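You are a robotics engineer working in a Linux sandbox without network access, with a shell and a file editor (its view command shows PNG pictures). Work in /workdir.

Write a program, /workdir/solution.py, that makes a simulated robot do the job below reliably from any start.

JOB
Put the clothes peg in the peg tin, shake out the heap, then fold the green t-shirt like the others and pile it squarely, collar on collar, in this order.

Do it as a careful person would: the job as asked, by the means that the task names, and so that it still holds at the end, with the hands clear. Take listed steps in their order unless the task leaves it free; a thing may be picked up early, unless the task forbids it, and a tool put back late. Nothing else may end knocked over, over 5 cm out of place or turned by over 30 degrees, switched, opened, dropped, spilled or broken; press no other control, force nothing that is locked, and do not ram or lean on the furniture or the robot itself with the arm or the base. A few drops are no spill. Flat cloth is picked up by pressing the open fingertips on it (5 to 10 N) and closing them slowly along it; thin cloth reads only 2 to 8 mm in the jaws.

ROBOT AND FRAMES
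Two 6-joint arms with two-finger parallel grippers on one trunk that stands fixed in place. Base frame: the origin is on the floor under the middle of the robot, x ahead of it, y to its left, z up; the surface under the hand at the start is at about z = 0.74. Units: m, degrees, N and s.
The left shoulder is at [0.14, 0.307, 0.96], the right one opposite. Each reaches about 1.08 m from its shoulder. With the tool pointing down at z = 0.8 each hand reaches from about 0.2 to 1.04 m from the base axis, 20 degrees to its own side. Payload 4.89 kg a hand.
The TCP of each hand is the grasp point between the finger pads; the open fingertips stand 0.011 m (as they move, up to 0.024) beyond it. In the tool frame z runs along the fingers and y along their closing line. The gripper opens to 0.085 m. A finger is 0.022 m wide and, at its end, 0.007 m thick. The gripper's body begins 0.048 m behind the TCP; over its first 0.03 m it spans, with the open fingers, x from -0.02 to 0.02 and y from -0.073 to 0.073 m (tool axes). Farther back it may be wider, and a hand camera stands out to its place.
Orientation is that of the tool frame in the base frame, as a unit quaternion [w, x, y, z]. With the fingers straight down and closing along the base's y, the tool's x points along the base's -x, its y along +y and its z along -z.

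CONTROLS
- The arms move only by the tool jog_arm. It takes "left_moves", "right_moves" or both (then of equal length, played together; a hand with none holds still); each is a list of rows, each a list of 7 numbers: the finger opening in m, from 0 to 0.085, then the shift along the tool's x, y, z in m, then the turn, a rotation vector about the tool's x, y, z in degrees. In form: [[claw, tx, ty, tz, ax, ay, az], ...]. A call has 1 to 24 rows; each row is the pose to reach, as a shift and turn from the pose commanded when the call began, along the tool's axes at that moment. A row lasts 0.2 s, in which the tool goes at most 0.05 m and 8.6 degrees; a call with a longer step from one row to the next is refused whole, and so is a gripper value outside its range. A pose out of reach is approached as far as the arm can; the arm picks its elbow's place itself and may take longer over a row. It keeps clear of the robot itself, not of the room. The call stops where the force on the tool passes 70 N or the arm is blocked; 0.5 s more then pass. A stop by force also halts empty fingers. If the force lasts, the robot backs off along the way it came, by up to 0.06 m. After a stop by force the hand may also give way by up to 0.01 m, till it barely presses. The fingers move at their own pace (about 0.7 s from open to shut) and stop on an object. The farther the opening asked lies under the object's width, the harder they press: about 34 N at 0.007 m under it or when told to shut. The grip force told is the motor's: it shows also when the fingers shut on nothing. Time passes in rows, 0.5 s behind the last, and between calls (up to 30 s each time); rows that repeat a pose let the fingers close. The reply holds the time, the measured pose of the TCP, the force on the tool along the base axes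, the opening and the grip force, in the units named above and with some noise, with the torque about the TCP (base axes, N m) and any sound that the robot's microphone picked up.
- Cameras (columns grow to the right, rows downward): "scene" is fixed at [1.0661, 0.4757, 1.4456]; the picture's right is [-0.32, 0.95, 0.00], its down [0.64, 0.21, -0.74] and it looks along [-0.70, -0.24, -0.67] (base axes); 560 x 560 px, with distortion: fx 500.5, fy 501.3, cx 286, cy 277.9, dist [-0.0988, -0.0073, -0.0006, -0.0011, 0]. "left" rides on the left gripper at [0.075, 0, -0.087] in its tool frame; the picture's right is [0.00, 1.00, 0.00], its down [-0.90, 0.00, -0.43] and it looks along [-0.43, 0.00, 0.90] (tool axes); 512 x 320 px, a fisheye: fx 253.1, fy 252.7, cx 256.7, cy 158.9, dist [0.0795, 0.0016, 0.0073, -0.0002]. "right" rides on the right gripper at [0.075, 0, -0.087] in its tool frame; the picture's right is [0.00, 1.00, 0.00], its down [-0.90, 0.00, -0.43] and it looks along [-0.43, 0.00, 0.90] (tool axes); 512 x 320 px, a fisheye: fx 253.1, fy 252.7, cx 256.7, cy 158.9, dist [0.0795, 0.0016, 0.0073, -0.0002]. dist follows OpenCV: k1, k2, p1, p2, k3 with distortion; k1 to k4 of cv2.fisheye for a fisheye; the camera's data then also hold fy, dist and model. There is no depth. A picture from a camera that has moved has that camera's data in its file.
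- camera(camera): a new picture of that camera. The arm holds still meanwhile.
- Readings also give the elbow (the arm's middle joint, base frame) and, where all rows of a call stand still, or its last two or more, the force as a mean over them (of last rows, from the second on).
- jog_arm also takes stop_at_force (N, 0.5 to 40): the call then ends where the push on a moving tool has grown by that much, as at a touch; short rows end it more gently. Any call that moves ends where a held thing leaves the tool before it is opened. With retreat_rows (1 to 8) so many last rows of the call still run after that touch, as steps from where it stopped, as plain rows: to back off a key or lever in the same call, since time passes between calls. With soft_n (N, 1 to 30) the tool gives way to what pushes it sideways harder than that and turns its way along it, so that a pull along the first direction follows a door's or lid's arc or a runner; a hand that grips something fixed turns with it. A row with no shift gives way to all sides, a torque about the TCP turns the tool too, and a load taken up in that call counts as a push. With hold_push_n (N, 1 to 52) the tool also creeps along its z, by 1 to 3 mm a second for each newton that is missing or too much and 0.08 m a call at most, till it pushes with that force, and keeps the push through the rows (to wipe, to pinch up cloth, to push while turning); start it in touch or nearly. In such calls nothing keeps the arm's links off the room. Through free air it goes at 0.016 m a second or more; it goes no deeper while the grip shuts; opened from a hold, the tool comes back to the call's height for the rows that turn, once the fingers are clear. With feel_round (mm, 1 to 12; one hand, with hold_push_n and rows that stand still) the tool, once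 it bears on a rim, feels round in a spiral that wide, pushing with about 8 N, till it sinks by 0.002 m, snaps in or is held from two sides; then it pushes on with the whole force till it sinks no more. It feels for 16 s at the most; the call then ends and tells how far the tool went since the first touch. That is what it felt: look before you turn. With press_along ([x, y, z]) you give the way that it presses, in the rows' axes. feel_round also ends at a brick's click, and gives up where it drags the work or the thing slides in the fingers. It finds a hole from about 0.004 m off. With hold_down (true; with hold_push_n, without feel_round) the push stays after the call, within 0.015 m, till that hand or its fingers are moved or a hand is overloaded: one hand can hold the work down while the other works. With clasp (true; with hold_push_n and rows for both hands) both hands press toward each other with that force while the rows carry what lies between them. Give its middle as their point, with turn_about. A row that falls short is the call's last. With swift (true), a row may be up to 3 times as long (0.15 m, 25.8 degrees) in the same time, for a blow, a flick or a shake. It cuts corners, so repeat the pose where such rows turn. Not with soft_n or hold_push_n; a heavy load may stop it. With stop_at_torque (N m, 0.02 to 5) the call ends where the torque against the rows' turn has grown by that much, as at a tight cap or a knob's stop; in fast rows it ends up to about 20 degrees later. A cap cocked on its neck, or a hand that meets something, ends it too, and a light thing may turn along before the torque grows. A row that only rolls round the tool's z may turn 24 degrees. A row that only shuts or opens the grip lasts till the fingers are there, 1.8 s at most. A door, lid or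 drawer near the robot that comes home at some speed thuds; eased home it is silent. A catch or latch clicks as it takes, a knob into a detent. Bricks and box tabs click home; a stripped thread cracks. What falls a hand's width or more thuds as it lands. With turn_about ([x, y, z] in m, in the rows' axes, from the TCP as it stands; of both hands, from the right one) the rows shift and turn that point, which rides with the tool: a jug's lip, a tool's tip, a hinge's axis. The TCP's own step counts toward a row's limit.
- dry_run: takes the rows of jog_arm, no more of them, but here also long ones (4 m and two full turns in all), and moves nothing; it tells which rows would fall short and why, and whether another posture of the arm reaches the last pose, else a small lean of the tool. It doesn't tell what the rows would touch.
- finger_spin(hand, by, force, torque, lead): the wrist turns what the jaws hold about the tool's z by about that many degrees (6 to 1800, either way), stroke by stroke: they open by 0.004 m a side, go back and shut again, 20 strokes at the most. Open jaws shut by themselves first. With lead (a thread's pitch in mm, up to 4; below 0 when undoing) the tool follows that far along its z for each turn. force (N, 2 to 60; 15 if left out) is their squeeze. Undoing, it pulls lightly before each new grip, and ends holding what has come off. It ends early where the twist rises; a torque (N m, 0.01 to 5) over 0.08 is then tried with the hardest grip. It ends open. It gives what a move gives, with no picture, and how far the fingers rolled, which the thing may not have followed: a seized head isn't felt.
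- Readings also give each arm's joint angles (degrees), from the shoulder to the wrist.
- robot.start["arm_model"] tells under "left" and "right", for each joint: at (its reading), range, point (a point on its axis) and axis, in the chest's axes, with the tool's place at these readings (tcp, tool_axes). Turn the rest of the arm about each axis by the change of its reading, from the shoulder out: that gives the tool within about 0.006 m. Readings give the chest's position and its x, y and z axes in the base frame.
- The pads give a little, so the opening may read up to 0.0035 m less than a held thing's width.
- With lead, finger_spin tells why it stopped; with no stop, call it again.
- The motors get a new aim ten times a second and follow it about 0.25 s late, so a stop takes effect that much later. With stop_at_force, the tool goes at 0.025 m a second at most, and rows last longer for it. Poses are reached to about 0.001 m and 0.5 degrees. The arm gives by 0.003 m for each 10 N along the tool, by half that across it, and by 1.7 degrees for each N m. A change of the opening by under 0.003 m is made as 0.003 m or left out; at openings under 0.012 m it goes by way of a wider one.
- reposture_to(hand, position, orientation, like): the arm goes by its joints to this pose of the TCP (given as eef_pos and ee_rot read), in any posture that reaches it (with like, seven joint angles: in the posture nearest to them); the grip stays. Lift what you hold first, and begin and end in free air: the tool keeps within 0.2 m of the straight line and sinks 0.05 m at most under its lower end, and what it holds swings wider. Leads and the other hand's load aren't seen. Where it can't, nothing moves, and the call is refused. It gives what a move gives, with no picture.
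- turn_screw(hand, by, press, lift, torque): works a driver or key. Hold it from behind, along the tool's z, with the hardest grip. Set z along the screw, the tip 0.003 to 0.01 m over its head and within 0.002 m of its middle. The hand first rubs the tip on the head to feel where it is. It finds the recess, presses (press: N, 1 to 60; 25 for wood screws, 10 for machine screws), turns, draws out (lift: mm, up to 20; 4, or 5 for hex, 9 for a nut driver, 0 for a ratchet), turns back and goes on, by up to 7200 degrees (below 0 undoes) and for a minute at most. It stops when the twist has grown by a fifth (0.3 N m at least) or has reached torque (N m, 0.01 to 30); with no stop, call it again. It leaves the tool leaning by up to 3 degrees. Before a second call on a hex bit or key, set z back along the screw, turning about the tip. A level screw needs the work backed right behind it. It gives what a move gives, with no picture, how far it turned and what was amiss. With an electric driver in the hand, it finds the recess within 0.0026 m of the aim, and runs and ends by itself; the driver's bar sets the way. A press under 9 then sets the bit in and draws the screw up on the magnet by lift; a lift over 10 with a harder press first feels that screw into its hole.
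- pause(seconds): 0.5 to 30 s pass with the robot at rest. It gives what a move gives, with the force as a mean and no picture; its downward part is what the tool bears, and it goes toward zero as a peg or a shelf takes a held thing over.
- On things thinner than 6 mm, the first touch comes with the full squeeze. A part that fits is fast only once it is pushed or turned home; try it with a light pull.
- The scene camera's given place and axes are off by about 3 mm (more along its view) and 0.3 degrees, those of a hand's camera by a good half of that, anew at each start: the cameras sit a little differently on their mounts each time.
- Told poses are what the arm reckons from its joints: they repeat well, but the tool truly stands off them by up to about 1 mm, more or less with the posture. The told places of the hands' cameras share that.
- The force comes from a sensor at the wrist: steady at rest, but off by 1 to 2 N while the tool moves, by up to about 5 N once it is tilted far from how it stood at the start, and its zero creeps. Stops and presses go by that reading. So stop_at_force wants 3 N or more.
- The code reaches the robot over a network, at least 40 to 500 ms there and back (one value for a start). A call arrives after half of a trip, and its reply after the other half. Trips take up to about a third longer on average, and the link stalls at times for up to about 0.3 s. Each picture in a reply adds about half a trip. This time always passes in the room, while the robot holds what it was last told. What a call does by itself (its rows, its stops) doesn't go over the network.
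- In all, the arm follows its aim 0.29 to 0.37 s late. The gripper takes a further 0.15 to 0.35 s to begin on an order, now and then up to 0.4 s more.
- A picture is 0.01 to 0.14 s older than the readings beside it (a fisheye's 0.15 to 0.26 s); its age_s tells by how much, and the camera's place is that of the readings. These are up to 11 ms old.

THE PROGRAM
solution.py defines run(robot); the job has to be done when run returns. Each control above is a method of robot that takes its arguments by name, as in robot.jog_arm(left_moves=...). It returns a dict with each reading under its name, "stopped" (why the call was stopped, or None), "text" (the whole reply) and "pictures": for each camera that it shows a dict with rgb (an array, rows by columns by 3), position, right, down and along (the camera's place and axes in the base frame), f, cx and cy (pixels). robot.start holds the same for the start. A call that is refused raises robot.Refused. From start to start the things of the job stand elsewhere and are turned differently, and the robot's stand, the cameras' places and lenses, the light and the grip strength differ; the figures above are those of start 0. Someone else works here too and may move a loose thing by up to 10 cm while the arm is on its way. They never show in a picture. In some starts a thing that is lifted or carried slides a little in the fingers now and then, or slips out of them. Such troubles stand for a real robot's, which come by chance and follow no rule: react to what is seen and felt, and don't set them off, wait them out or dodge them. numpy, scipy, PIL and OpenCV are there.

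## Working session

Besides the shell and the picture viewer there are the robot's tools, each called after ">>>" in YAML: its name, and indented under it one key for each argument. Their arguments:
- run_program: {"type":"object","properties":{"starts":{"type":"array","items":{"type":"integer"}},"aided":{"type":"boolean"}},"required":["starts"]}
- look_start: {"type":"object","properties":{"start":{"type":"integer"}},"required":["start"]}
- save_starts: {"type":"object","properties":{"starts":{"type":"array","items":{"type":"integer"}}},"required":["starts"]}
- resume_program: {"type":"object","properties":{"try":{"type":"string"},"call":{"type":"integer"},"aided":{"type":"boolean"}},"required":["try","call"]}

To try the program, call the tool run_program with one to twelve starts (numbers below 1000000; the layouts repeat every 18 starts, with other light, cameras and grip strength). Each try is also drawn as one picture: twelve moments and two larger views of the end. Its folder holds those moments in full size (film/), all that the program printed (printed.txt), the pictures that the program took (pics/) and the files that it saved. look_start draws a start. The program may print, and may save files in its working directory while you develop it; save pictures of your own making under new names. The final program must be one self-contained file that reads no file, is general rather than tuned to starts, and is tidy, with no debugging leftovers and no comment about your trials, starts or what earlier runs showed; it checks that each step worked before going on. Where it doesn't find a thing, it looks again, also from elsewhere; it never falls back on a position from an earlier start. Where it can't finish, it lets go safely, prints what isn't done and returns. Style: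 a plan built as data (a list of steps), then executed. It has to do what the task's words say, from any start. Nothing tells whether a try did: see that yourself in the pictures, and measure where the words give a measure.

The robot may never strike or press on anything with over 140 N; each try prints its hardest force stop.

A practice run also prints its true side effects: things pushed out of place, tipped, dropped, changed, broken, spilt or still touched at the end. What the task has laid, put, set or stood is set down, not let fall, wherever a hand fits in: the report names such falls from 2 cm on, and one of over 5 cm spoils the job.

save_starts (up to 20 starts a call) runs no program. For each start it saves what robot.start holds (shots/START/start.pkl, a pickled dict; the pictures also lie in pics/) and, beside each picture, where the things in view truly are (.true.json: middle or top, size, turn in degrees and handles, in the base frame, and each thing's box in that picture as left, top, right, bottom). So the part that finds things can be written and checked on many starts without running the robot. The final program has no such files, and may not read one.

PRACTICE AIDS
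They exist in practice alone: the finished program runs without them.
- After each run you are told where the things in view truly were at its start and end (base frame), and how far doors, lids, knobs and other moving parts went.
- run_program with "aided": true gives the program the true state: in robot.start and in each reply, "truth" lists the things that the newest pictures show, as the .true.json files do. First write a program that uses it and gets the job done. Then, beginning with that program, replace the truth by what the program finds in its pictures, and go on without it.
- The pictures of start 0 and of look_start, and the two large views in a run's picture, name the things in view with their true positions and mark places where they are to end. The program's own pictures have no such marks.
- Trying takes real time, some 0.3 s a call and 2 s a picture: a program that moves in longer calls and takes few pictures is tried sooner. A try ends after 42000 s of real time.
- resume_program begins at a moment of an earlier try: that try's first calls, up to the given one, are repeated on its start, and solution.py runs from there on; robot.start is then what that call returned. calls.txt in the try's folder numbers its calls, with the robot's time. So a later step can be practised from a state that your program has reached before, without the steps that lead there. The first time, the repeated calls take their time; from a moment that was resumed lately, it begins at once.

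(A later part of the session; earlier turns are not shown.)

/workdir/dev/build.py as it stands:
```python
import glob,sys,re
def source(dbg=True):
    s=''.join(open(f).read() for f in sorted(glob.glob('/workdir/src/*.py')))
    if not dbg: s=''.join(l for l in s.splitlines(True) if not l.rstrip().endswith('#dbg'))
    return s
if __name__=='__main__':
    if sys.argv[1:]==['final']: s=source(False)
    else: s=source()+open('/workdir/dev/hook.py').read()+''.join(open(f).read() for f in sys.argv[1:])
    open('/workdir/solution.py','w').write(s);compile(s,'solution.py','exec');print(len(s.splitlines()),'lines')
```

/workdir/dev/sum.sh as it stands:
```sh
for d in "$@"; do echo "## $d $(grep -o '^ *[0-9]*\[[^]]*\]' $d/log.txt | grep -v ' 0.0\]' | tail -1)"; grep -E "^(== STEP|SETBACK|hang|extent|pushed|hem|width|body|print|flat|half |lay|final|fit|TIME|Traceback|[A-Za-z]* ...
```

```bash
cd /workdir; cat src/c_see.py
```

```text
# ---------------------------------------------------------------- pictures

OPEN_FINGERS = [np.array(outline) for outline in (
    [[0, 300], [48, 250], [105, 246], [148, 190], [175, 192], [177, 235], [160, 305], [352, 305], [335, 235],
     [338, 190], [364, 189], [410, 245], [465, 247], [511, 300], [511, 319], [0, 319]],)]
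FINGERS_FIRST_ROW = 160


def grown(mask, pixels):
    disc = cv2.getStructuringElement(cv2.MORPH_ELLIPSE, (2 * pixels + 1,) * 2)
    return cv2.dilate(mask.astype(np.uint8), disc) > 0


def shrunk(mask, pixels):
    return ~grown(~mask, pixels)


def patches(mask, least=1):
    """The connected parts of a mask, the largest first."""
    _, labels, stats, _ = cv2.connectedComponentsWithStats(mask.astype(np.uint8))
    areas = stats[1:, cv2.CC_STAT_AREA]
    return [labels == index + 1 for index in np.argsort(-areas)[:20] if areas[index] >= least]


class View:
    """A picture with its camera. Colours are told apart by the ratios green : red and blue : green."""

    def __init__(self, picture, fingers_open=True, tints=None):
        self.tints = tints
        self.rgb = np.asarray(picture["rgb"], np.float32)
        self.eye = np.array(picture["position"], float)
        self.axes = np.array([picture["right"], picture["down"], picture["along"]], float)
        self.focal = np.array([picture["f"], picture.get("fy", picture["f"])])
        self.middle = np.array([picture["cx"], picture["cy"]])
        self.dist = np.array(picture.get("dist", np.zeros(5)), float)
        self.fisheye = picture.get("model") == "fisheye"
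        red, green, blue = np.moveaxis(np.log(cv2.GaussianBlur(self.rgb, (0, 0), 0.8) + 6), -1, 0)
        self.greenness, self.blueness, self.lightness = green - red, blue - green, red
        self.clear = np.ones(red.shape, np.float32)
        if self.fisheye and fingers_open:
            cv2.fillPoly(self.clear, OPEN_FINGERS, 0)
        elif self.fisheye:
            self.clear[FINGERS_FIRST_ROW:] = 0

    def project(self, points):
        """The pixels of points in the base frame; far outside where the lens doesn't see them."""
        x, y, z = np.moveaxis(((points - self.eye) @ self.axes.T).astype(np.float32), -1, 0)
        k = self.dist.tolist()
        if self.fisheye:
            radius = np.hypot(x, y) + 1e-9
            angle = np.arctan2(radius, z)
            s = angle * angle
            scale = angle * (1 + s * (k[0] + s * (k[1] + s * (k[2] + s * k[3])))) / radius
            x, y, seen = x * scale, y * scale, angle < 1.3
        else:
            x, y = x / np.maximum(z, 1e-2), y / np.maximum(z, 1e-2)
            s = x * x + y * y
            scale = 1 + s * (k[0] + s * (k[1] + s * k[4]))
            x, y, seen = (x * scale + 2 * k[2] * x * y + k[3] * (s + 2 * x * x),
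                          y * scale + k[2] * (s + 2 * y * y) + 2 * k[3] * x * y, s < 1.2)
        return np.where(seen[..., None], np.stack([x, y], -1) * self.focal + self.middle, -99).astype(np.float32)

    def shirt(self):
        """The pixels of green cloth."""
        share = (self.greenness - self.tints.table_greenness) / (self.tints.greenness - self.tints.table_greenness)
        not_blue = self.blueness < self.tints.blueness + 0.21
        core = grown(shrunk((share > 0.6) & not_blue, 1), 1)
        return core | (grown(core, 1) & not_blue & (share > 0.4))

    def pile(self):
        """The pixels of blue things."""
        cool = self.greenness + self.blueness
        sure = shrunk((self.blueness > self.tints.blueness + 0.26)
                      & (cool > self.tints.greenness + self.tints.blueness + 0.08), 2)
        if sure.sum() < 50:
            return sure
        blueness, coolness = np.median(self.blueness[sure]), np.median(cool[sure])
        core = grown(shrunk((self.blueness > blueness - 0.15) & (cool > coolness - 0.25), 1), 1)
        return core | (grown(core, 1) & (cool > coolness - 0.5) & (self.blueness > blueness - 0.35))


class Chart:
    """Pictures laid flat on a level plane, in cells of equal size."""

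    def __init__(self, views, height, middle, half_size, cell=0.0025):
        self.views, self.cell = views, cell
        self.corner = np.asarray(middle, float) - half_size
        rows, columns = (np.arange(int(2 * half / cell)) * cell for half in np.broadcast_to(half_size, 2))
        self.grid = self.corner + np.stack(np.meshgrid(rows, columns, indexing="ij"), -1)
        points = np.dstack([self.grid, np.full(self.grid.shape[:2], height)])
        self.pixels = [view.project(points) for view in views]
        self.seen_by = self.layers(lambda view: view.clear) > 0.99
        self.seen = self.seen_by.any(0)
        distances = np.array([length(self.grid - view.eye[:2]) for view in views])
        self.nearest = np.argmin(distances + 10 * ~self.seen_by, axis=0)

    def layers(self, quantity):
        return np.array([cv2.remap(quantity(view).astype(np.float32), pixels, None, cv2.INTER_LINEAR)
                         for view, pixels in zip(self.views, self.pixels)])

    def of(self, quantity):
        """A quantity in each cell, taken from the camera that is most nearly over it."""
        return np.take_along_axis(self.layers(quantity), self.nearest[None], 0)[0] * self.seen

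    def of_colours(self):
        """The logarithms of red, green and blue in each cell."""
        return np.log(np.dstack([self.of(lambda view: view.rgb[..., k]) for k in range(3)]) + 20)

    def mean_over(self, cells, offsets):
        """For each cell, the mean of the cells that lie at these offsets from it."""
        steps = np.round(offsets / self.cell).astype(int)
        radius = np.abs(steps).max()
        kernel = np.zeros((2 * radius + 1,) * 2, np.float32)
        kernel[tuple((steps + radius).T)] = 1
        return cv2.filter2D(np.asarray(cells, np.float32), -1, kernel / kernel.sum(), borderType=cv2.BORDER_CONSTANT)

    def at(self, cells, points):
        index = np.moveaxis((np.asarray(points) - self.corner) / self.cell, -1, 0)
        return ndimage.map_coordinates(np.asarray(cells, np.float32), index, order=1, mode="nearest")

    def cells(self, distance):
        return max(1, int(round(distance / self.cell)))

    def area(self, mask):
        return mask.sum() * self.cell ** 2

    def against_surroundings(self, quantity):
        """For each picture, a quantity less its median over the neighbourhood; NaN where it isn't seen."""
        result = []
        for layer, seen in zip(self.layers(quantity), self.seen_by):
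            if seen.any():
                stride = self.cells(0.015)
                coarse = ndimage.median_filter(np.where(seen, layer, np.median(layer[seen]))[::stride, ::stride], 15)
                layer = layer - cv2.resize(coarse, layer.shape[::-1])
            result.append(np.where(seen, layer, np.nan))
        return np.array(result)

    def agreed(self, masks):
        """Where all pictures that see a place find the same, as they do only at about the plane's height."""
        near = [grown(mask, self.cells(0.012)) | ~seen for mask, seen in zip(masks, self.seen_by)]
        return np.all(near, axis=0) & np.take_along_axis(masks, self.nearest[None], 0)[0]

    def is_whole(self, mask):
        inside = np.zeros_like(mask)
        inside[1:-1, 1:-1] = self.seen[1:-1, 1:-1]
        return not (grown(mask, 2) & ~inside).any()


Tints = namedtuple("Tints", "greenness blueness table_greenness")


def find_heap(chart):
    """The greenest spot of a chart, and the colours that the shirt and the table have in its camera."""
    greenness, blueness = chart.of(lambda view: view.greenness), chart.of(lambda view: view.blueness)
    green = np.where(chart.seen, np.minimum(greenness, 0.35) - 1.5 * np.maximum(0, blueness + 0.06), -0.3)
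    place = chart.grid.reshape(-1, 2)[cv2.blur(green, (chart.cells(0.13),) * 2).argmax()]
    distance = np.where(chart.seen, length(chart.grid - place), np.inf)
    heap, around = distance < 0.05, np.abs(distance - 0.18) < 0.04
    if not heap.any() or not around.any() or np.median(greenness[heap]) < np.median(greenness[around]) + 0.17:
        return None, None
    return place, Tints(np.median(greenness[heap]), np.median(blueness[heap]), np.median(greenness[around]))


def find_peg(chart):
    """A slim red thing with nothing but table round it; its frame has x along it."""
    redness = chart.against_surroundings(lambda view: view.blueness / 3 - view.greenness)
    strength = np.nan_to_num(np.take_along_axis(redness, chart.nearest[None], 0)[0])
    red = chart.agreed(redness > 0.09)
    found = []
    for patch in patches(grown(red, chart.cells(0.009))):
        peak = np.percentile(strength[patch & red], 90)
        frame, size = bounding_box(chart.grid[patch & (strength > 0.35 * peak)])
        rim = grown(patch, chart.cells(0.008)) & ~patch
        if 0.04 < size[0] < 0.095 and size[1] < 0.03 and chart.is_whole(patch):
            found.append((peak - 2 * np.abs(strength[rim]).mean() - 4 * abs(size[0] - 0.072), frame))
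    score, frame = max(found, key=lambda entry: entry[0], default=(0, None))
    return frame if score > 0.03 else None


def find_tin(chart):
    """A yellow thing with a square rim and plain table round it."""
    colours = chart.of_colours()
    slopes = np.stack([ndimage.gaussian_filter(colours, [0.003 / chart.cell] * 2 + [0], order) / chart.cell
                       for order in ([1, 0, 0], [0, 1, 0])], -1) * shrunk(chart.seen, 3)[..., None, None]
    square = SQUARE[[0, 1, 2, 3, 0]] * TIN_WIDTH
    busy = np.tanh(length(length(slopes)) / 20)
    yellow = chart.of(lambda view: (view.blueness < -0.33) & (view.greenness < 0.06))
    best = (0.2, None)
    for angle in range(0, 90, 5):
        frame = Frame([0, 0], angle)
        strengths = np.tanh(np.linalg.norm(slopes @ frame.axes.T.astype(np.float32), axis=2) / 20)
        lengthwise = strengths[..., 1] - strengths[..., 0]
        sides = [chart.mean_over(lengthwise * (-1) ** k, frame.base(np.linspace(*square[k:k + 2], 21)[3:-3]))
                 for k in range(4)]
        score = (np.min(sides, 0) + np.mean(sides, 0) - 1.5 * chart.mean_over(busy, along_lines(frame.base(1.7 * square)))
                 - (chart.mean_over(yellow, along_lines(frame.base(0.9 * square))) < 0.5))
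        if score.max() > best[0]:
            best = (score.max(), Frame(chart.grid.reshape(-1, 2)[score.argmax()], angle))
    DBG('tin score', best[0])  #dbg
    return best[1]


def lies_in_tin(chart, tin):
    """Whether something as large as the peg, and much redder than the tin, lies on its floor."""
    floor = np.abs(tin.local(chart.grid)).max(-1) < 0.42 * TIN_WIDTH
    redness = chart.of(lambda view: view.blueness / 3 - view.greenness)
    red = floor & (redness > np.median(redness[floor]) + 0.3)
    DBG('red in tin', chart.area(red) * 1e4, np.percentile(redness[floor], [10, 50, 80, 93]))  #dbg
    return chart.area(red) > 0.0003


Pile = namedtuple("Pile", "frame length width")


def find_pile(chart):
    """The top shirt of the pile; its frame lies in its middle, with x toward the collar."""
    for patch in patches(chart.of(View.pile) > 0.5, 0.05 / chart.cell ** 2):
        points = chart.grid[patch]
        frame, size = bounding_box(points)
        if chart.area(patch) < 0.85 * size.prod() or not 1.15 < size[0] / size[1] < 1.6 or not chart.is_whole(patch):
            continue
        x, y = frame.local(points).T
        flanks = np.abs(np.abs(y) / size[1] - 0.45) < 0.02
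        if np.ptp(x[flanks]) / 2 + x[flanks].min() > 0:
            frame, x, y = Frame(frame.origin, frame.angle + 180), -x, -y
        stations = np.linspace(-0.4, 0.3, 15) * size[0]
        edges = np.array([[f(y[np.abs(x - station) < 0.005]) for f in (np.min, np.max)] for station in stations])
        slope, offset = np.polyfit(stations, edges.mean(1), 1)
        frame = Frame(frame.base([0, offset]), frame.angle + np.degrees(slope))
        x = frame.local(points)[:, 0]
        return Pile(Frame(frame.base([(x.min() + x.max()) / 2, 0]), frame.angle), np.ptp(x), np.median(np.diff(edges)))
    return None


def find_table_edge(chart, things):
    """The table's near edge: the sharpest straight change of colour between the robot and the things."""
    colours = [chart.of(lambda view: view.greenness), chart.of(lambda view: view.blueness)]
    depths, best = np.arange(-0.16, -0.008, 0.004), (-1, None)
    for angle in np.arange(-25, 25.1, 1.0):
        local = Frame([0, 0], angle).local(things)
        frame = Frame(local[:, 0].min() * heading(angle), angle)
        line = np.stack(np.meshgrid(depths, np.linspace(local[:, 1].min(), local[:, 1].max(), 40), indexing="ij"), -1)
        inner, outer = frame.base(line + [0.007, 0]), frame.base(line - [0.007, 0])
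        seen = (chart.at(chart.seen, inner) > 0.99) & (chart.at(chart.seen, outer) > 0.99)
        steps = [np.clip(chart.at(colour, inner) - chart.at(colour, outer), -0.12, 0.12) * seen for colour in colours]
        score = np.hypot(*np.mean(steps, axis=2))
        if score.max() > best[0]:
            best = (score.max(), Frame(frame.base([depths[score.argmax()], 0]), angle))
    return best[1]


class Outline:
    """The green shirt as it is seen from above."""

    def __init__(self, chart):
        self.chart = chart
        self.green = chart.of(View.shirt) > 0.5
        parts = patches(shrunk(grown(self.green, 2), 2), 0.001 / chart.cell ** 2)
        if not parts:
            raise Setback("the green t-shirt isn't in view")
        self.mask = ndimage.binary_fill_holes(parts[0])
        self.points = chart.grid[self.mask]
        self.middle = self.points.mean(0)
        self.area = chart.area(self.mask)
        inside, outside = (cv2.distanceTransform(mask.astype(np.uint8), cv2.DIST_L2, 5)
                           for mask in (self.mask, ~self.mask))
        self.depths = cv2.GaussianBlur(inside - outside, (0, 0), 1) * chart.cell

    def depth(self, points):
        """How far points lie inside the outline; negative outside."""
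        return self.chart.at(self.depths, points)

    def tip(self, angle, leeway):
        """Where to pinch the corner that sticks out most sharply toward an angle, and the way that it points."""
        ends = np.array([extreme(self.points, heading(angle + turn)) for turn in np.linspace(-leeway, leeway, 11)])
        reach = ends @ heading(angle)
        ends = ends[reach > reach.max() - 0.05]
        end = ends[np.minimum(length(ends[:, None] - ends), 0.05).sum(1).argmin()]
        outward = unit(end - self.points[length(self.points - end) < 0.06].mean(0))
        return Frame(end - INSET * outward, bearing(outward))

    def corners(self, angle, depth=0.2):
        """The left and the right corner of the end that lies toward an angle."""
        reach = self.points @ heading(angle)
        return [extreme(self.points[reach > reach.max() - depth], heading(angle + turn)) for turn in (45, -45)]

    def is_square_end(self, left, right):
        """Whether the outline runs straight between two corners and turns off squarely at both."""
        side = 0.08 * heading(bearing(left - right) + 90)
        astray = np.abs(self.depth(along_lines([left + side, left, right, right + side]))).max()
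        DBG('hem?', length(left - right), astray)  #dbg
        return astray < 0.05

    def chest_print(self):
        """The light, thin strokes of the print on the shirt's front, as points; None if they don't show."""
        lightness = self.chart.of(lambda view: view.lightness)
        inner = self.depths > 0.012
        disc = cv2.getStructuringElement(cv2.MORPH_ELLIPSE, (self.chart.cells(0.05),) * 2)
        background = np.maximum(cv2.morphologyEx(lightness, cv2.MORPH_OPEN, disc), np.median(lightness[inner]))
        strokes = inner & (lightness > background + 0.45)
        for patch in patches(grown(strokes, self.chart.cells(0.018))):
            if self.chart.area(strokes & patch) > 0.0008:
                return self.chart.grid[strokes & patch]
        return None

    def cuts(self, frame, axis, stations):
        """Where lines across one axis of a frame enter and leave the outline; NaN where they miss it."""
        local = frame.local(self.points)
        cuts = [local[np.abs(local[:, axis] - station) < 0.004, 1 - axis] for station in stations]
        return np.array([[cut.min(), cut.max()] if len(cut) else [np.nan] * 2 for cut in cuts])


Body = namedtuple("Body", "frame width reach is_square front_up")


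def find_body(outline, angle):
    """The shirt's body: a straight hem, lying against an angle, between two parallel sides.
    The frame stands in the middle of the hem, with x along the body; reach is the way to the collar."""
    right, left = outline.corners(angle + 180)
    frame = Frame((left + right) / 2, bearing(left - right) - 90)
    stations = np.linspace(0.1, 0.45, 12) * SHIRT_LENGTH
    sides = outline.cuts(frame, 0, stations)
    if np.isnan(sides).any():
        return None
    slope, offset = np.polyfit(stations, sides.mean(1), 1)
    frame = Frame(frame.base([0, offset]), frame.angle + np.degrees(np.arctan(slope)))
    sides = outline.cuts(frame, 0, stations)
    width = np.median(np.diff(sides))
    stations = np.linspace(-0.4, 0.4, 61) * width
    ends = outline.cuts(frame, 1, stations)
    if np.isnan(ends).any() or width < 0.6 * SHIRT_WIDTH:
        return None
    hem, top = ends.T
    skew, start = np.polyfit(stations, hem, 1)
    frame = Frame(frame.base([start, 0]), frame.angle)
    roughness = max(np.ptp(sides, axis=0).max(), np.ptp(hem - skew * stations))
    is_square = 0.9 < width / SHIRT_WIDTH < 1.08 and roughness < 0.04 and abs(skew) < 0.12
    reach = np.mean([top[np.abs(stations - side * 0.085) < 0.045].max() for side in SIDE.values()]) - start
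    strokes = outline.chest_print()
    DBG('body', width, skew, roughness, reach)  #dbg
    if strokes is not None:
        chest, size = bounding_box(strokes)
        x, y = frame.local(chest.origin)
        DBG('print', x, y, size, reach - x, wrap(chest.angle - 90 - frame.angle, 180))  #dbg
        is_square = is_square and abs(y) < 0.025 and size[1] > 0.08
        reach = reach if abs(reach - x - PRINT_TO_COLLAR) < 0.016 else x + PRINT_TO_COLLAR
    return Body(frame, width, reach, is_square, strokes is not None)
```

```bash
cd /workdir; cp -r src /tmp/src_018; printf "\n_L['limit'] = 8000\n" > dev/full.py; python3 dev/build.py dev/full.py
```

```text
1477 lines
```

>>> run_program:
  starts: [3,5,14,1,4,6]
  aided: true

```text
start 3: the program ran to its end; ended at 703 s after 304 calls; force stops 0; side effects: work tee is still touched; picture: runs/018_start3/film.png
truly, at the start (base frame, m): clothes peg middle [0.687, 0.372, 0.738], turned 142.0 degrees; peg tin top [0.747, 0.513, 0.736], turned -77.0 degrees; green work t-shirt middle [0.798, 0.104, 0.786], its own corners (two of the hem, then the upper outer ends) [[0.873, 0.054, 0.733], [0.837, 0.079, 0.733], [0.879, 0.133, 0.749], [0.882, 0.116, 0.733]], the middle of its top edge [0.781, 0.115, 0.828], 10% lying open; folded blue t-shirt middle [0.627, -0.332, 0.761], turned 171.0 degrees; folded red t-shirt middle [0.624, -0.339, 0.741], turned 169.0 degrees
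truly, at the end (base frame, m): clothes peg middle [0.753, 0.511, 0.742], turned 149.0 degrees; peg tin top [0.747, 0.513, 0.736], turned -77.0 degrees; green work t-shirt middle [0.703, 0.167, 1.305], its own corners (two of the hem, then the upper outer ends) [[0.721, 0.383, 0.978], [0.634, -0.039, 0.991], [0.637, -0.209, 1.451], [0.764, 0.471, 1.441]], the middle of its top edge [0.723, 0.151, 1.317], 12% lying open
Setback in 'fold its sides under': the first fold isn't right
Setback in 'take it by its hem': a move was cut short: the arm can't get there
Setback in 'take it by its hem': a move was cut short: the arm can't get there
Setback in 'take it by its hem': the shirt has slipped out of the fingers

start 5: the program ran to its end; ended at 341 s after 134 calls; force stops 0; side effects: none; picture: runs/018_start5/film.png
truly, at the start (base frame, m): clothes peg middle [0.544, 0.269, 0.75], turned 117.0 degrees; peg tin top [0.632, 0.394, 0.748], turned -91.0 degrees; green work t-shirt middle [0.716, 0.035, 0.785], its own corners (two of the hem, then the upper outer ends) [[0.827, 0.031, 0.747], [0.702, 0.008, 0.746], [0.816, 0.127, 0.748], [0.789, -0.039, 0.746]], the middle of its top edge [0.602, 0.077, 0.747], 12% lying open; peg tin middle [0.632, 0.394, 0.764], turned -91.0 degrees
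truly, at the end (base frame, m): clothes peg middle [0.631, 0.395, 0.754], turned 136.0 degrees; peg tin top [0.632, 0.394, 0.748], turned -91.0 degrees; green work t-shirt middle [0.631, -0.399, 0.799], its own corners (two of the hem, then the upper outer ends) [[0.59, -0.463, 0.793], [0.577, -0.512, 0.789], [0.677, -0.482, 0.794], [0.599, -0.458, 0.785]], the middle of its top edge [0.588, -0.589, 0.785], 30% lying open; peg tin middle [0.632, 0.394, 0.764], turned -91.0 degrees; grey work shorts middle [0.998, 0.497, 0.784], its own corners (two of the hem, then the upper outer ends) [[0.954, 0.447, 0.751], [1.052, 0.4, 0.751], [1.068, 0.588, 0.751], [0.936, 0.53, 0.751]], the middle of its top edge [0.922, 0.593, 0.751], 20% lying open; small laundry basket middle [1.0, 0.498, 0.789], turned -95.0 degrees; folded blue t-shirt middle [0.618, -0.428, 0.774], turned 174.0 degrees; folded red t-shirt middle [0.612, -0.436, 0.754], turned 173.0 degrees
Done: the peg is in its tin and the green t-shirt lies folded on the pile.

start 14: the program ran to its end; ended at 344 s after 159 calls; force stops 0; side effects: none; picture: runs/018_start14/film.png
truly, at the start (base frame, m): clothes peg middle [0.33, -0.065, 0.744], turned -134.0 degrees; peg tin top [0.316, 0.079, 0.742], turned -84.0 degrees; green work t-shirt middle [0.507, -0.274, 0.792], its own corners (two of the hem, then the upper outer ends) [[0.419, -0.251, 0.74], [0.461, -0.263, 0.739], [0.438, -0.327, 0.756], [0.43, -0.312, 0.739]], the middle of its top edge [0.526, -0.279, 0.834], 10% lying open; grey work shorts middle [0.702, 0.229, 0.778], its own corners (two of the hem, then the upper outer ends) [[0.669, 0.171, 0.744], [0.774, 0.145, 0.744], [0.751, 0.332, 0.744], [0.634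, 0.248, 0.744]], the middle of its top edge [0.607, 0.307, 0.744], 20% lying open; small laundry basket middle [0.704, 0.229, 0.783], turned -83.0 degrees; peg tin middle [0.316, 0.079, 0.758], turned -84.0 degrees
truly, at the end (base frame, m): clothes peg middle [0.318, 0.081, 0.748], turned -39.0 degrees; peg tin top [0.316, 0.079, 0.742], turned -84.0 degrees; green work t-shirt middle [0.505, -0.738, 0.788], its own corners (two of the hem, then the upper outer ends) [[0.581, -0.887, 0.779], [0.503, -0.878, 0.779], [0.57, -0.764, 0.787], [0.462, -0.789, 0.778]], the middle of its top edge [0.528, -0.912, 0.781], 27% lying open; peg tin middle [0.316, 0.079, 0.758], turned -84.0 degrees; folded blue t-shirt middle [0.515, -0.754, 0.767], turned -169.0 degrees; grey work shorts middle [0.702, 0.229, 0.778], its own corners (two of the hem, then the upper outer ends) [[0.669, 0.171, 0.744], [0.774, 0.145, 0.744], [0.751, 0.332, 0.744], [0.634, 0.248, 0.744]], the middle of its top edge [0.607, 0.307, 0.744], 20% lying open; folded red t-shirt middle [0.515, -0.757, 0.747], turned -171.0 degrees; small laundry basket middle [0.704, 0.229, 0.783], turned -83.0 degrees
Done: the peg is in its tin and the green t-shirt lies folded on the pile.

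start 1: the program ran to its end; ended at 451 s after 160 calls; force stops 0; side effects: none; picture: runs/018_start1/film.png
truly, at the start (base frame, m): clothes peg middle [0.281, 0.218, 0.737], turned 88.0 degrees; peg tin top [0.367, 0.318, 0.735], turned -93.0 degrees; green work t-shirt middle [0.497, 0.005, 0.786], its own corners (two of the hem, then the upper outer ends) [[0.583, -0.021, 0.733], [0.542, -0.007, 0.733], [0.566, 0.056, 0.749], [0.574, 0.041, 0.732]], the middle of its top edge [0.478, 0.011, 0.827], 10% lying open; peg tin middle [0.367, 0.318, 0.751], turned -93.0 degrees; grey work shorts middle [0.691, 0.509, 0.771], its own corners (two of the hem, then the upper outer ends) [[0.657, 0.452, 0.738], [0.762, 0.423, 0.738], [0.744, 0.611, 0.738], [0.625, 0.531, 0.738]], the middle of its top edge [0.599, 0.59, 0.737], 20% lying open; small laundry basket middle [0.693, 0.51, 0.776], turned -85.0 degrees
truly, at the end (base frame, m): clothes peg middle [0.367, 0.313, 0.741], turned 134.0 degrees; peg tin top [0.367, 0.318, 0.735], turned -93.0 degrees; green work t-shirt middle [0.464, -0.447, 0.783], its own corners (two of the hem, then the upper outer ends) [[0.527, -0.586, 0.772], [0.457, -0.579, 0.772], [0.528, -0.502, 0.78], [0.406, -0.494, 0.771]], the middle of its top edge [0.516, -0.626, 0.772], 28% lying open; peg tin middle [0.367, 0.318, 0.751], turned -93.0 degrees; grey work shorts middle [0.691, 0.509, 0.771], its own corners (two of the hem, then the upper outer ends) [[0.657, 0.452, 0.738], [0.762, 0.423, 0.738], [0.744, 0.611, 0.738], [0.625, 0.531, 0.738]], the middle of its top edge [0.599, 0.59, 0.737], 20% lying open; folded blue t-shirt middle [0.476, -0.46, 0.76], turned -168.0 degrees; small laundry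 basket middle [0.693, 0.51, 0.776], turned -85.0 degrees; folded red t-shirt middle [0.48, -0.467, 0.74], turned -169.0 degrees
Done: the peg is in its tin and the green t-shirt lies folded on the pile.

start 4: the program ran to its end; ended at 378 s after 149 calls; force stops 0; side effects: none; picture: runs/018_start4/film.png
truly, at the start (base frame, m): clothes peg middle [0.506, 0.237, 0.75], turned -85.0 degrees; peg tin top [0.491, 0.382, 0.748], turned -84.0 degrees; green work t-shirt middle [0.609, 0.02, 0.784], its own corners (two of the hem, then the upper outer ends) [[0.498, 0.025, 0.746], [0.623, 0.047, 0.745], [0.507, -0.07, 0.747], [0.537, 0.095, 0.745]], the middle of its top edge [0.722, -0.024, 0.747], 12% lying open; peg tin middle [0.491, 0.382, 0.764], turned -84.0 degrees; folded blue t-shirt middle [0.518, -0.422, 0.773], turned 179.0 degrees; folded red t-shirt middle [0.518, -0.429, 0.753], turned 177.0 degrees
truly, at the end (base frame, m): clothes peg middle [0.488, 0.381, 0.754], turned -41.0 degrees; peg tin top [0.491, 0.382, 0.748], turned -84.0 degrees; green work t-shirt middle [0.519, -0.413, 0.794], its own corners (two of the hem, then the upper outer ends) [[0.541, -0.569, 0.785], [0.489, -0.557, 0.793], [0.592, -0.457, 0.793], [0.468, -0.458, 0.784]], the middle of its top edge [0.509, -0.588, 0.786], 28% lying open; peg tin middle [0.491, 0.382, 0.764], turned -84.0 degrees; folded blue t-shirt middle [0.518, -0.422, 0.773], turned 179.0 degrees; grey work shorts middle [0.911, 0.466, 0.784], its own corners (two of the hem, then the upper outer ends) [[0.866, 0.416, 0.751], [0.963, 0.368, 0.75], [0.982, 0.556, 0.751], [0.849, 0.5, 0.75]], the middle of its top edge [0.835, 0.563, 0.75], 20% lying open; folded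 red t-shirt middle [0.518, -0.429, 0.753], turned 177.0 degrees; small laundry basket middle [0.913, 0.466, 0.789], turned -96.0 degrees
Setback in 'put the peg in the tin': the peg isn't between the fingers
Done: the peg is in its tin and the green t-shirt lies folded on the pile.

start 6: the program ran to its end; ended at 450 s after 169 calls; force stops 0; side effects: none; picture: runs/018_start6/film.png
truly, at the start (base frame, m): clothes peg middle [0.409, 0.261, 0.741], turned 61.0 degrees; peg tin top [0.459, 0.405, 0.739], turned -74.0 degrees; green work t-shirt middle [0.524, 0.016, 0.789], its own corners (two of the hem, then the upper outer ends) [[0.442, 0.056, 0.736], [0.481, 0.036, 0.736], [0.447, -0.023, 0.752], [0.442, -0.006, 0.736]], the middle of its top edge [0.542, 0.007, 0.831], 10% lying open; peg tin middle [0.459, 0.405, 0.755], turned -74.0 degrees; grey work shorts middle [0.812, 0.473, 0.774], its own corners (two of the hem, then the upper outer ends) [[0.768, 0.422, 0.741], [0.867, 0.376, 0.741], [0.88, 0.565, 0.741], [0.749, 0.504, 0.741]], the middle of its top edge [0.733, 0.567, 0.741], 20% lying open; small laundry basket middle [0.814, 0.473, 0.78], turned -94.0 degrees
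truly, at the end (base frame, m): clothes peg middle [0.462, 0.403, 0.745], turned 150.0 degrees; peg tin top [0.459, 0.405, 0.739], turned -74.0 degrees; green work t-shirt middle [0.427, -0.448, 0.785], its own corners (two of the hem, then the upper outer ends) [[0.452, -0.605, 0.775], [0.4, -0.583, 0.775], [0.486, -0.507, 0.784], [0.366, -0.491, 0.775]], the middle of its top edge [0.412, -0.63, 0.775], 28% lying open; peg tin middle [0.459, 0.405, 0.755], turned -74.0 degrees; grey work shorts middle [0.812, 0.473, 0.774], its own corners (two of the hem, then the upper outer ends) [[0.768, 0.422, 0.741], [0.867, 0.376, 0.741], [0.88, 0.565, 0.741], [0.749, 0.504, 0.741]], the middle of its top edge [0.733, 0.567, 0.741], 20% lying open; small laundry basket middle [0.814, 0.473, 0.78], turned -94.0 degrees; folded blue t-shirt middle [0.43, -0.46, 0.764], turned 176.0 degrees; folded red t-shirt middle [0.425, -0.468, 0.744], turned 175.0 degrees
Setback in 'take it by its hem': the shirt has slipped out of the fingers
Done: the peg is in its tin and the green t-shirt lies folded on the pile.
```

```bash
cd /workdir; bash dev/sum.sh runs/018_*; python3 dev/mont.py 4 400 400 runs/018_*/s*final.png
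```

```text
## runs/018_start1 159[5344|450.8]
[take the 31;hang 0.43;hang 0.665;[take it b 50;extent 0.289;hem? 0.149 0.041;width 0.364;extent 0.43;hem? 0.316 0.037;width 0.719;extent 0.374;hem? 0.32 0.044;width 0.554;extent 0.492;hem? 0.290 0.069;width 0.719;extent 0.457;hem? 0.429 0.032;width 0.749;extent 0.400;hem? 0.328 0.059;width 0.716;extent 0.456;hem? 0.465 0.018;width 0.456;[shake it 118;body 0.477 0.008 0.008 0.646;flat 0.912 0.91 0.912 False True;width 0.455;body 0.473 0.023 0.007 0.661;print 0.429 0.006 [0.173 0.092] 0.231 1.717;flat 0.872 0.87 0.912 True True;[fold it i 133;half place -1 0.042 [0.57 0.04] 40.0 [10 12 25 0] [0.034 0.034 0.05 0.052];width 0.43;[fold its 139;half 0.367 [-0.236 0.231] 0.001 0.006 -0.007 0.004;lay 0.0 -12 -0.017 0.004 0.01;[get it sq 155;final 0.055 0.0;fit [-0.003 -0.009 0.002 -0.006] [0.003 0.002] [0.002 0.001 0.011 0.004] -1.824;[leave the 157;[see that 157;
## runs/018_start14 158[3770|344.2]
[take the 31;hang 0.4;hang 0.58;[take it b 50;extent 0.392;hem? 0.322 0.058;width 0.525;extent 0.423;hem? 0.436 0.022;width 0.444;[shake it 73;body 0.452 0.042 0.017 0.636;flat 0.86 0.86 0.86 False True;width 0.451;body 0.472 0.010 0.029 0.623;print 0.391 0.006 [0.173 0.095] 0.232 0.383;flat 0.860 0.86 0.860 True True;[fold it i 88;half place -1 -0.001 [0.65 0.06] 30.0 [10 0 12 14] [-0.009 -0.006 0.042 0.049];width 0.429;[fold its 95;half 0.357 [-0.235 0.245] 0.004 -0.016 -0.020 0.003;lay 0.2 -12 -0.017 0.004 0.01;lay 0.0 0 -0.017 0.004 0.01;[get it sq 127;pushed False;final -0.006 0.056;lay 0.0 -12 -0.022 0.001 0.007;final 0.044 0.0;fit [ 0.002 -0.004 -0.008 -0.003] [-0.011 0.001] [0.001 0.001 0.009 0.003] -0.526;[leave the 146;pushed True;final 0.044 0.0;pushed False;final 0.044 0.0;[see that 156;
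## runs/018_start3 304[8064|703.1]
[take the 31;hang 0.545;hang 0.755;[take it b 50;extent 0.351;hem? 0.312 0.052;width 0.588;extent 0.369;hem? 0.472 0.020;width 0.465;[shake it 73;body 0.465 0.027 0.015 0.621;print 0.408 -0.004 [0.165 0.094] 0.212 -0.001;flat 0.796 0.79 0.796 True True;width 0.442;body 0.469 0.02 0.016 0.607;print 0.387 -0.004 [0.167 0.095] 0.219 -0.488;flat 0.789 0.79 0.796 True True;[fold it i 88;half place 1 -0.131 [0.15 0.12] -70.0 [ 5 1 15 24] [-0.138 -0.116 -0.028 0.043];width 0.429;[fold its 109;half 0.387 [-0.218 0.236] 0.000 -0.079 -0.002 0.002;SETBACK the first fold isn't right;[take the 117;hang 0.435;hang 0.69;[take it b 138;extent 0.377;hem? 0.470 0.045;width 0.580;extent 0.358;hem? 0.469 0.050;width 0.485;extent 0.414;hem? 0.341 0.047;SETBACK the arm can't get there;[take the 170;hang 0.635;hang 0.685;[take it b 192;extent 0.331;hem? 0.338 0.058;width 0.556;extent 0.296;hem? 0.321 0.073;SETBACK the arm can't get there;[take the 214;hang 0.635;hang 0.61;[take it b 236;extent 0.329;hem? 0.361 0.070;SETBACK the shirt has slipped out of the fingers;[take the 249;hang 0.615;hang 0.695;[take it b 268;extent 0.351;hem? 0.405 0.060;width 0.444;extent 0.400;hem? 0.379 0.048;width 0.668;extent 0.246;hem? 0.130 0.068;width 0.621;extent 0.453;hem? 0.443 0.107;width 0.690;TIME UP;
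## runs/018_start4 148[4160|377.4]
SETBACK the peg isn't between the fingers;[take the 47;hang 0.355;hang 0.635;[take it b 66;extent 0.208;hem? 0.159 0.045;width 0.292;extent 0.485;hem? 0.333 0.062;width 0.579;extent 0.485;hem? 0.477 0.059;width 0.567;extent 0.455;hem? 0.452 0.013;width 0.463;[shake it 107;body 0.472 -0.027 0.004 0.657;flat 0.903 0.9 0.903 False True;width 0.444;body 0.472 -0.039 0.013 0.673;print 0.437 0.004 [0.172 0.095] 0.235 -0.004;flat 0.913 0.92 0.913 True True;[fold it i 122;half place -1 0.045 [0.47 0.08] 55.0 [12 10 0 25] [0.037 0.038 0.042 0.054];width 0.429;[fold its 129;half 0.357 [-0.244 0.239] -0.001 0.002 -0.022 0.004;lay 0.0 0 -0.017 0.004 0.01;[get it sq 144;final 0.039 0.0;fit [ 0.009 -0.001 0.005 0.004] [-0.005 0.004] [0.001 0.002 0.011 0.002] 0.526;[leave the 146;[see that 146;
## runs/018_start5 133[4279|340.9]
[take the 31;hang 0.405;hang 0.7;[take it b 50;extent 0.458;hem? 0.342 0.05;width 0.543;extent 0.418;hem? 0.202 0.047;width 0.565;extent 0.395;hem? 0.437 0.037;width 0.429;[shake it 82;body 0.462 -0.085 0.006 0.631;print 0.418 0.000 [0.175 0.096] 0.212 2.519;flat 0.831 0.82 0.831 True True;[fold it i 85;half place 1 -0.017 [0.15 0.16] -60.0 [10 5 15 1] [-0.025 -0.015 -0.014 -0.004];width 0.429;[fold its 92;half 0.366 [-0.225 0.237] 0.003 0.029 -0.020 0.006;lay 0.0 0 -0.017 0.004 0.01;[get it sq 107;final 0.068 0.0;fit [-0.016 -0.001 0.005 0.001] [0.017 0.002] [0.001 0.002 0.014 0.003] 1.934;lay 0.0 0 -0.022 0.014 0.008;final 0.052 0.000;fit [-0.031 -0.007 -0.001 -0.003] [0.032 0.001] [0.002 0.001 0.012 0.008] -1.191;lay 0.0 0 -0.022 0.024 0.011;final 0.052 0.0;fit [-0.017 -0.009 -0.001 0.011] [0.019 0.016] [0.001 0.003 0.011 0.003] -1.653;[leave the 131;[see that 131;
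## runs/018_start6 168[5349|449.0]
[take the 31;hang 0.375;hang 0.635;[take it b 50;extent 0.445;hem? 0.192 0.077;width 0.545;SETBACK the shirt has slipped out of the fingers;[take the 64;hang 0.54;hang 0.625;[take it b 85;extent 0.366;hem? 0.137 0.038;width 0.503;extent 0.401;hem? 0.408 0.031;width 0.749;extent 0.425;hem? 0.341 0.059;width 0.706;extent 0.487;hem? 0.470 0.017;width 0.461;[shake it 126;body 0.465 -0.017 0.008 0.651;flat 0.891 0.9 0.891 False True;width 0.459;body 0.476 -0.058 0.017 0.625;print 0.393 0.006 [0.175 0.095] 0.232 6.027;flat 0.877 0.87 0.891 True True;[fold it i 141;half place -1 0.045 [0.49 0.06] 50.0 [12 0 10 25] [0.037 0.038 0.042 0.045];width 0.432;[fold its 147;half 0.356 [-0.243 0.238] 0.000 -0.011 -0.013 0.004;lay 0.0 -24 -0.017 0.004 0.01;[get it sq 164;final 0.047 0.0;fit [ 0.008 -0.004 0.001 -0.001] [-0.008 0.002] [0.001 0.001 0.01 0.003] -0.196;[leave the 166;[see that 166;
```

View /workdir/dev/v.png

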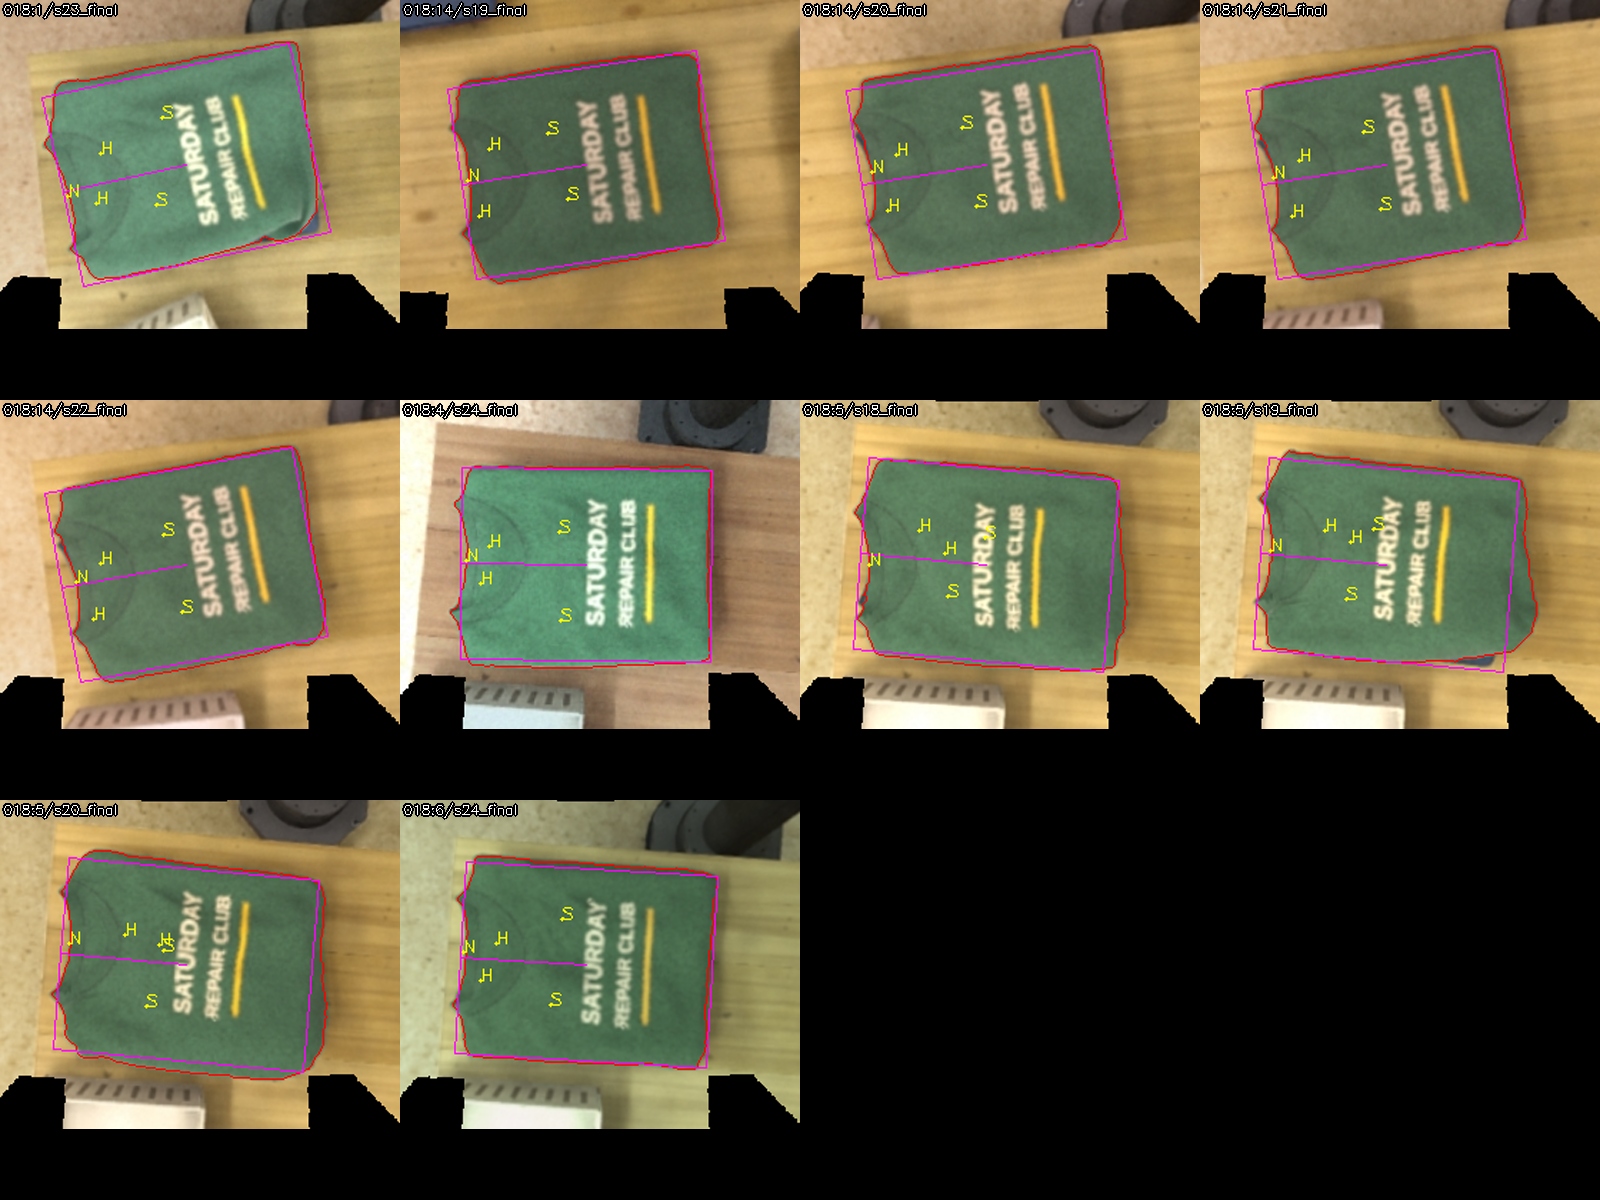

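```bash
cd /workdir; python3 dev/mont.py 4 400 330 runs/018_start{5,3,1}/s*{flat,half}.png; grep -n -A32 "STEP fold it in half" runs/018_start5/log.txt | cut -c1-330
```

```text
130:== STEP fold it in half after call 85
131-half place 1 -0.0174 [0.15 0.16] -60.0 [10  5 15  1] [-0.025 -0.015 -0.014 -0.004]
132- 86[2588|214.6] 9 sw l:[0.783 0.211 0.775] F[0 1 1] g50.1 r:[ 0.711 -0.201  0.776] F[1 0 1] g49.5 
133- 87[2639|218.5] 10 ho l:[0.783 0.212 0.77 ] F[-1  1  8] g3.9 r:[ 0.712 -0.201  0.771] F[-1  0  9] g4.5 
134- 88[2681|221.4] 10  l:[0.784 0.211 1.204] F[ 0  1 -1] g3.6 r:[ 0.713 -0.202  1.204] F[ 0  0 -1] g3.9 
135- 89[2698|222.7] 2 st l:[0.784 0.217 1.208] F[ 0 -1 -1] g3.6 r:[ 0.71  -0.206  1.209] F[ 1  1 -1] g3.9 
136-width 0.4298
137- 90[2752|226.2] 13  l:[ 0.975 -0.093  1.171] F[ 0  1 -2] g3.6 r:[ 0.61  -0.282  1.188] F[ 1  0 -1] g3.9 
138- 91[2818|230.4] 17  l:[0.811 0.297 0.784] F[0 0 0] g3.6 r:[0.424 0.119 0.785] F[ 0 -1  0] g3.9 
139- 92[2856|233.3] 10  l:[0.81  0.296 0.913] F[0 0 0] g35.7 r:[0.424 0.116 0.913] F[0 0 0] g35.1 
140-== STEP fold its sides under after call 92
141- 93[2857|235.0] 4 sw l:[0.644 0.295 1.168] F[0 1 0] g35.7 
142- 94[2860|237.7] 9 sw r:[ 0.665 -0.426  1.188] F[-1  1  0] g85.2 
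143- 95[2860|  0.0] pic right [[0.943,0.058,0.747],[0.544,-0.07,0.757],[0.486,-0.078,0.746],[0.989,0.17,0.755]] [0.757,-0.085,0.746] 0.5 0.774
144-   show s16_pile Pile(Frame([0.61857, -0.42596],264.943),0.35144,0.26825)
145- 96[2862|239.8] 5 sw l:[0.582 0.262 1.317] F[0 0 0] g84.9 r:[ 0.583 -0.179  1.318] F[ 0 -1  0] g85.2 
146- 97[2863|  0.0] pic left [[0.943,0.058,0.747],[0.544,-0.07,0.757],[0.486,-0.078,0.746],[0.989,0.17,0.755]] [0.757,-0.085,0.746] 0.5 0.774
147- 98[2864|  0.0] pic right [[0.943,0.058,0.747],[0.544,-0.07,0.757],[0.486,-0.078,0.746],[0.989,0.17,0.755]] [0.757,-0.085,0.746] 0.5 0.774
148-   show s17_half Pile(Frame([0.6841, 0.05809],-66.669),0.36644,0.26825)
149-half 0.3664 [-0.225  0.237] 0.0035 0.0291 -0.0201 0.0067
150- 99[2870|243.1] 9 sw l:[0.496 0.149 0.777] F[0 1 0] g50.4 r:[ 0.603 -0.095  0.776] F[0 0 0] g50.4 
151-100[2948|246.8] 10 ho l:[0.497 0.149 0.773] F[ 0 -1  9] g6.0 r:[ 0.604 -0.094  0.773] F[0 1 8] g5.1 
152-101[3034|250.7] 14  l:[0.591 0.191 1.323] F[ 0  1 -1] g4.8 r:[ 0.692 -0.058  1.32 ] F[-1  0 -1] g4.8 
153-102[3037|  0.0] dry_run every row is in reach
154-lay 0.0 0 -0.017 0.004 0.01
155-103[3099|254.8] 15  l:[ 0.547 -0.262  1.324] F[ 0  0 -2] g4.8 r:[ 0.531 -0.54   1.326] F[ 0  2 -1] g4.8 
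156-104[3174|258.8] 16  l:[ 0.783 -0.284  1.052] F[ 0 -1 -2] g4.8 r:[ 0.772 -0.562  1.057] F[0 0 0] g4.8 
157-105[3268|262.9] 16  l:[ 0.518 -0.262  0.827] F[1 0 1] g4.5 r:[ 0.492 -0.534  0.827] F[1 0 1] g4.8 
158-106[3323|265.8] 10  l:[ 0.516 -0.265  0.958] F[0 1 0] g35.7 r:[ 0.492 -0.533  0.959] F[0 0 0] g34.8 
159-107[3326|269.7] 10 sw l:[0.651 0.395 1.116] F[0 0 0] g35.7 r:[ 0.613 -0.533  1.078] F[0 0 0] g34.8 
160-== STEP get it squarely on the pile after call 107
161-108[3328|271.9] 6 sw r:[ 0.665 -0.426  1.187] F[0 0 0] g85.2 
162-109[3329|  0.0] pic right [[0.603,-0.484,0.786],[0.571,-0.52,0.79],[0.662,-0.48,0.793],[0.581,-0.427,0.785]] [0.618,-0.59,0.785] 0.29 0.853
```

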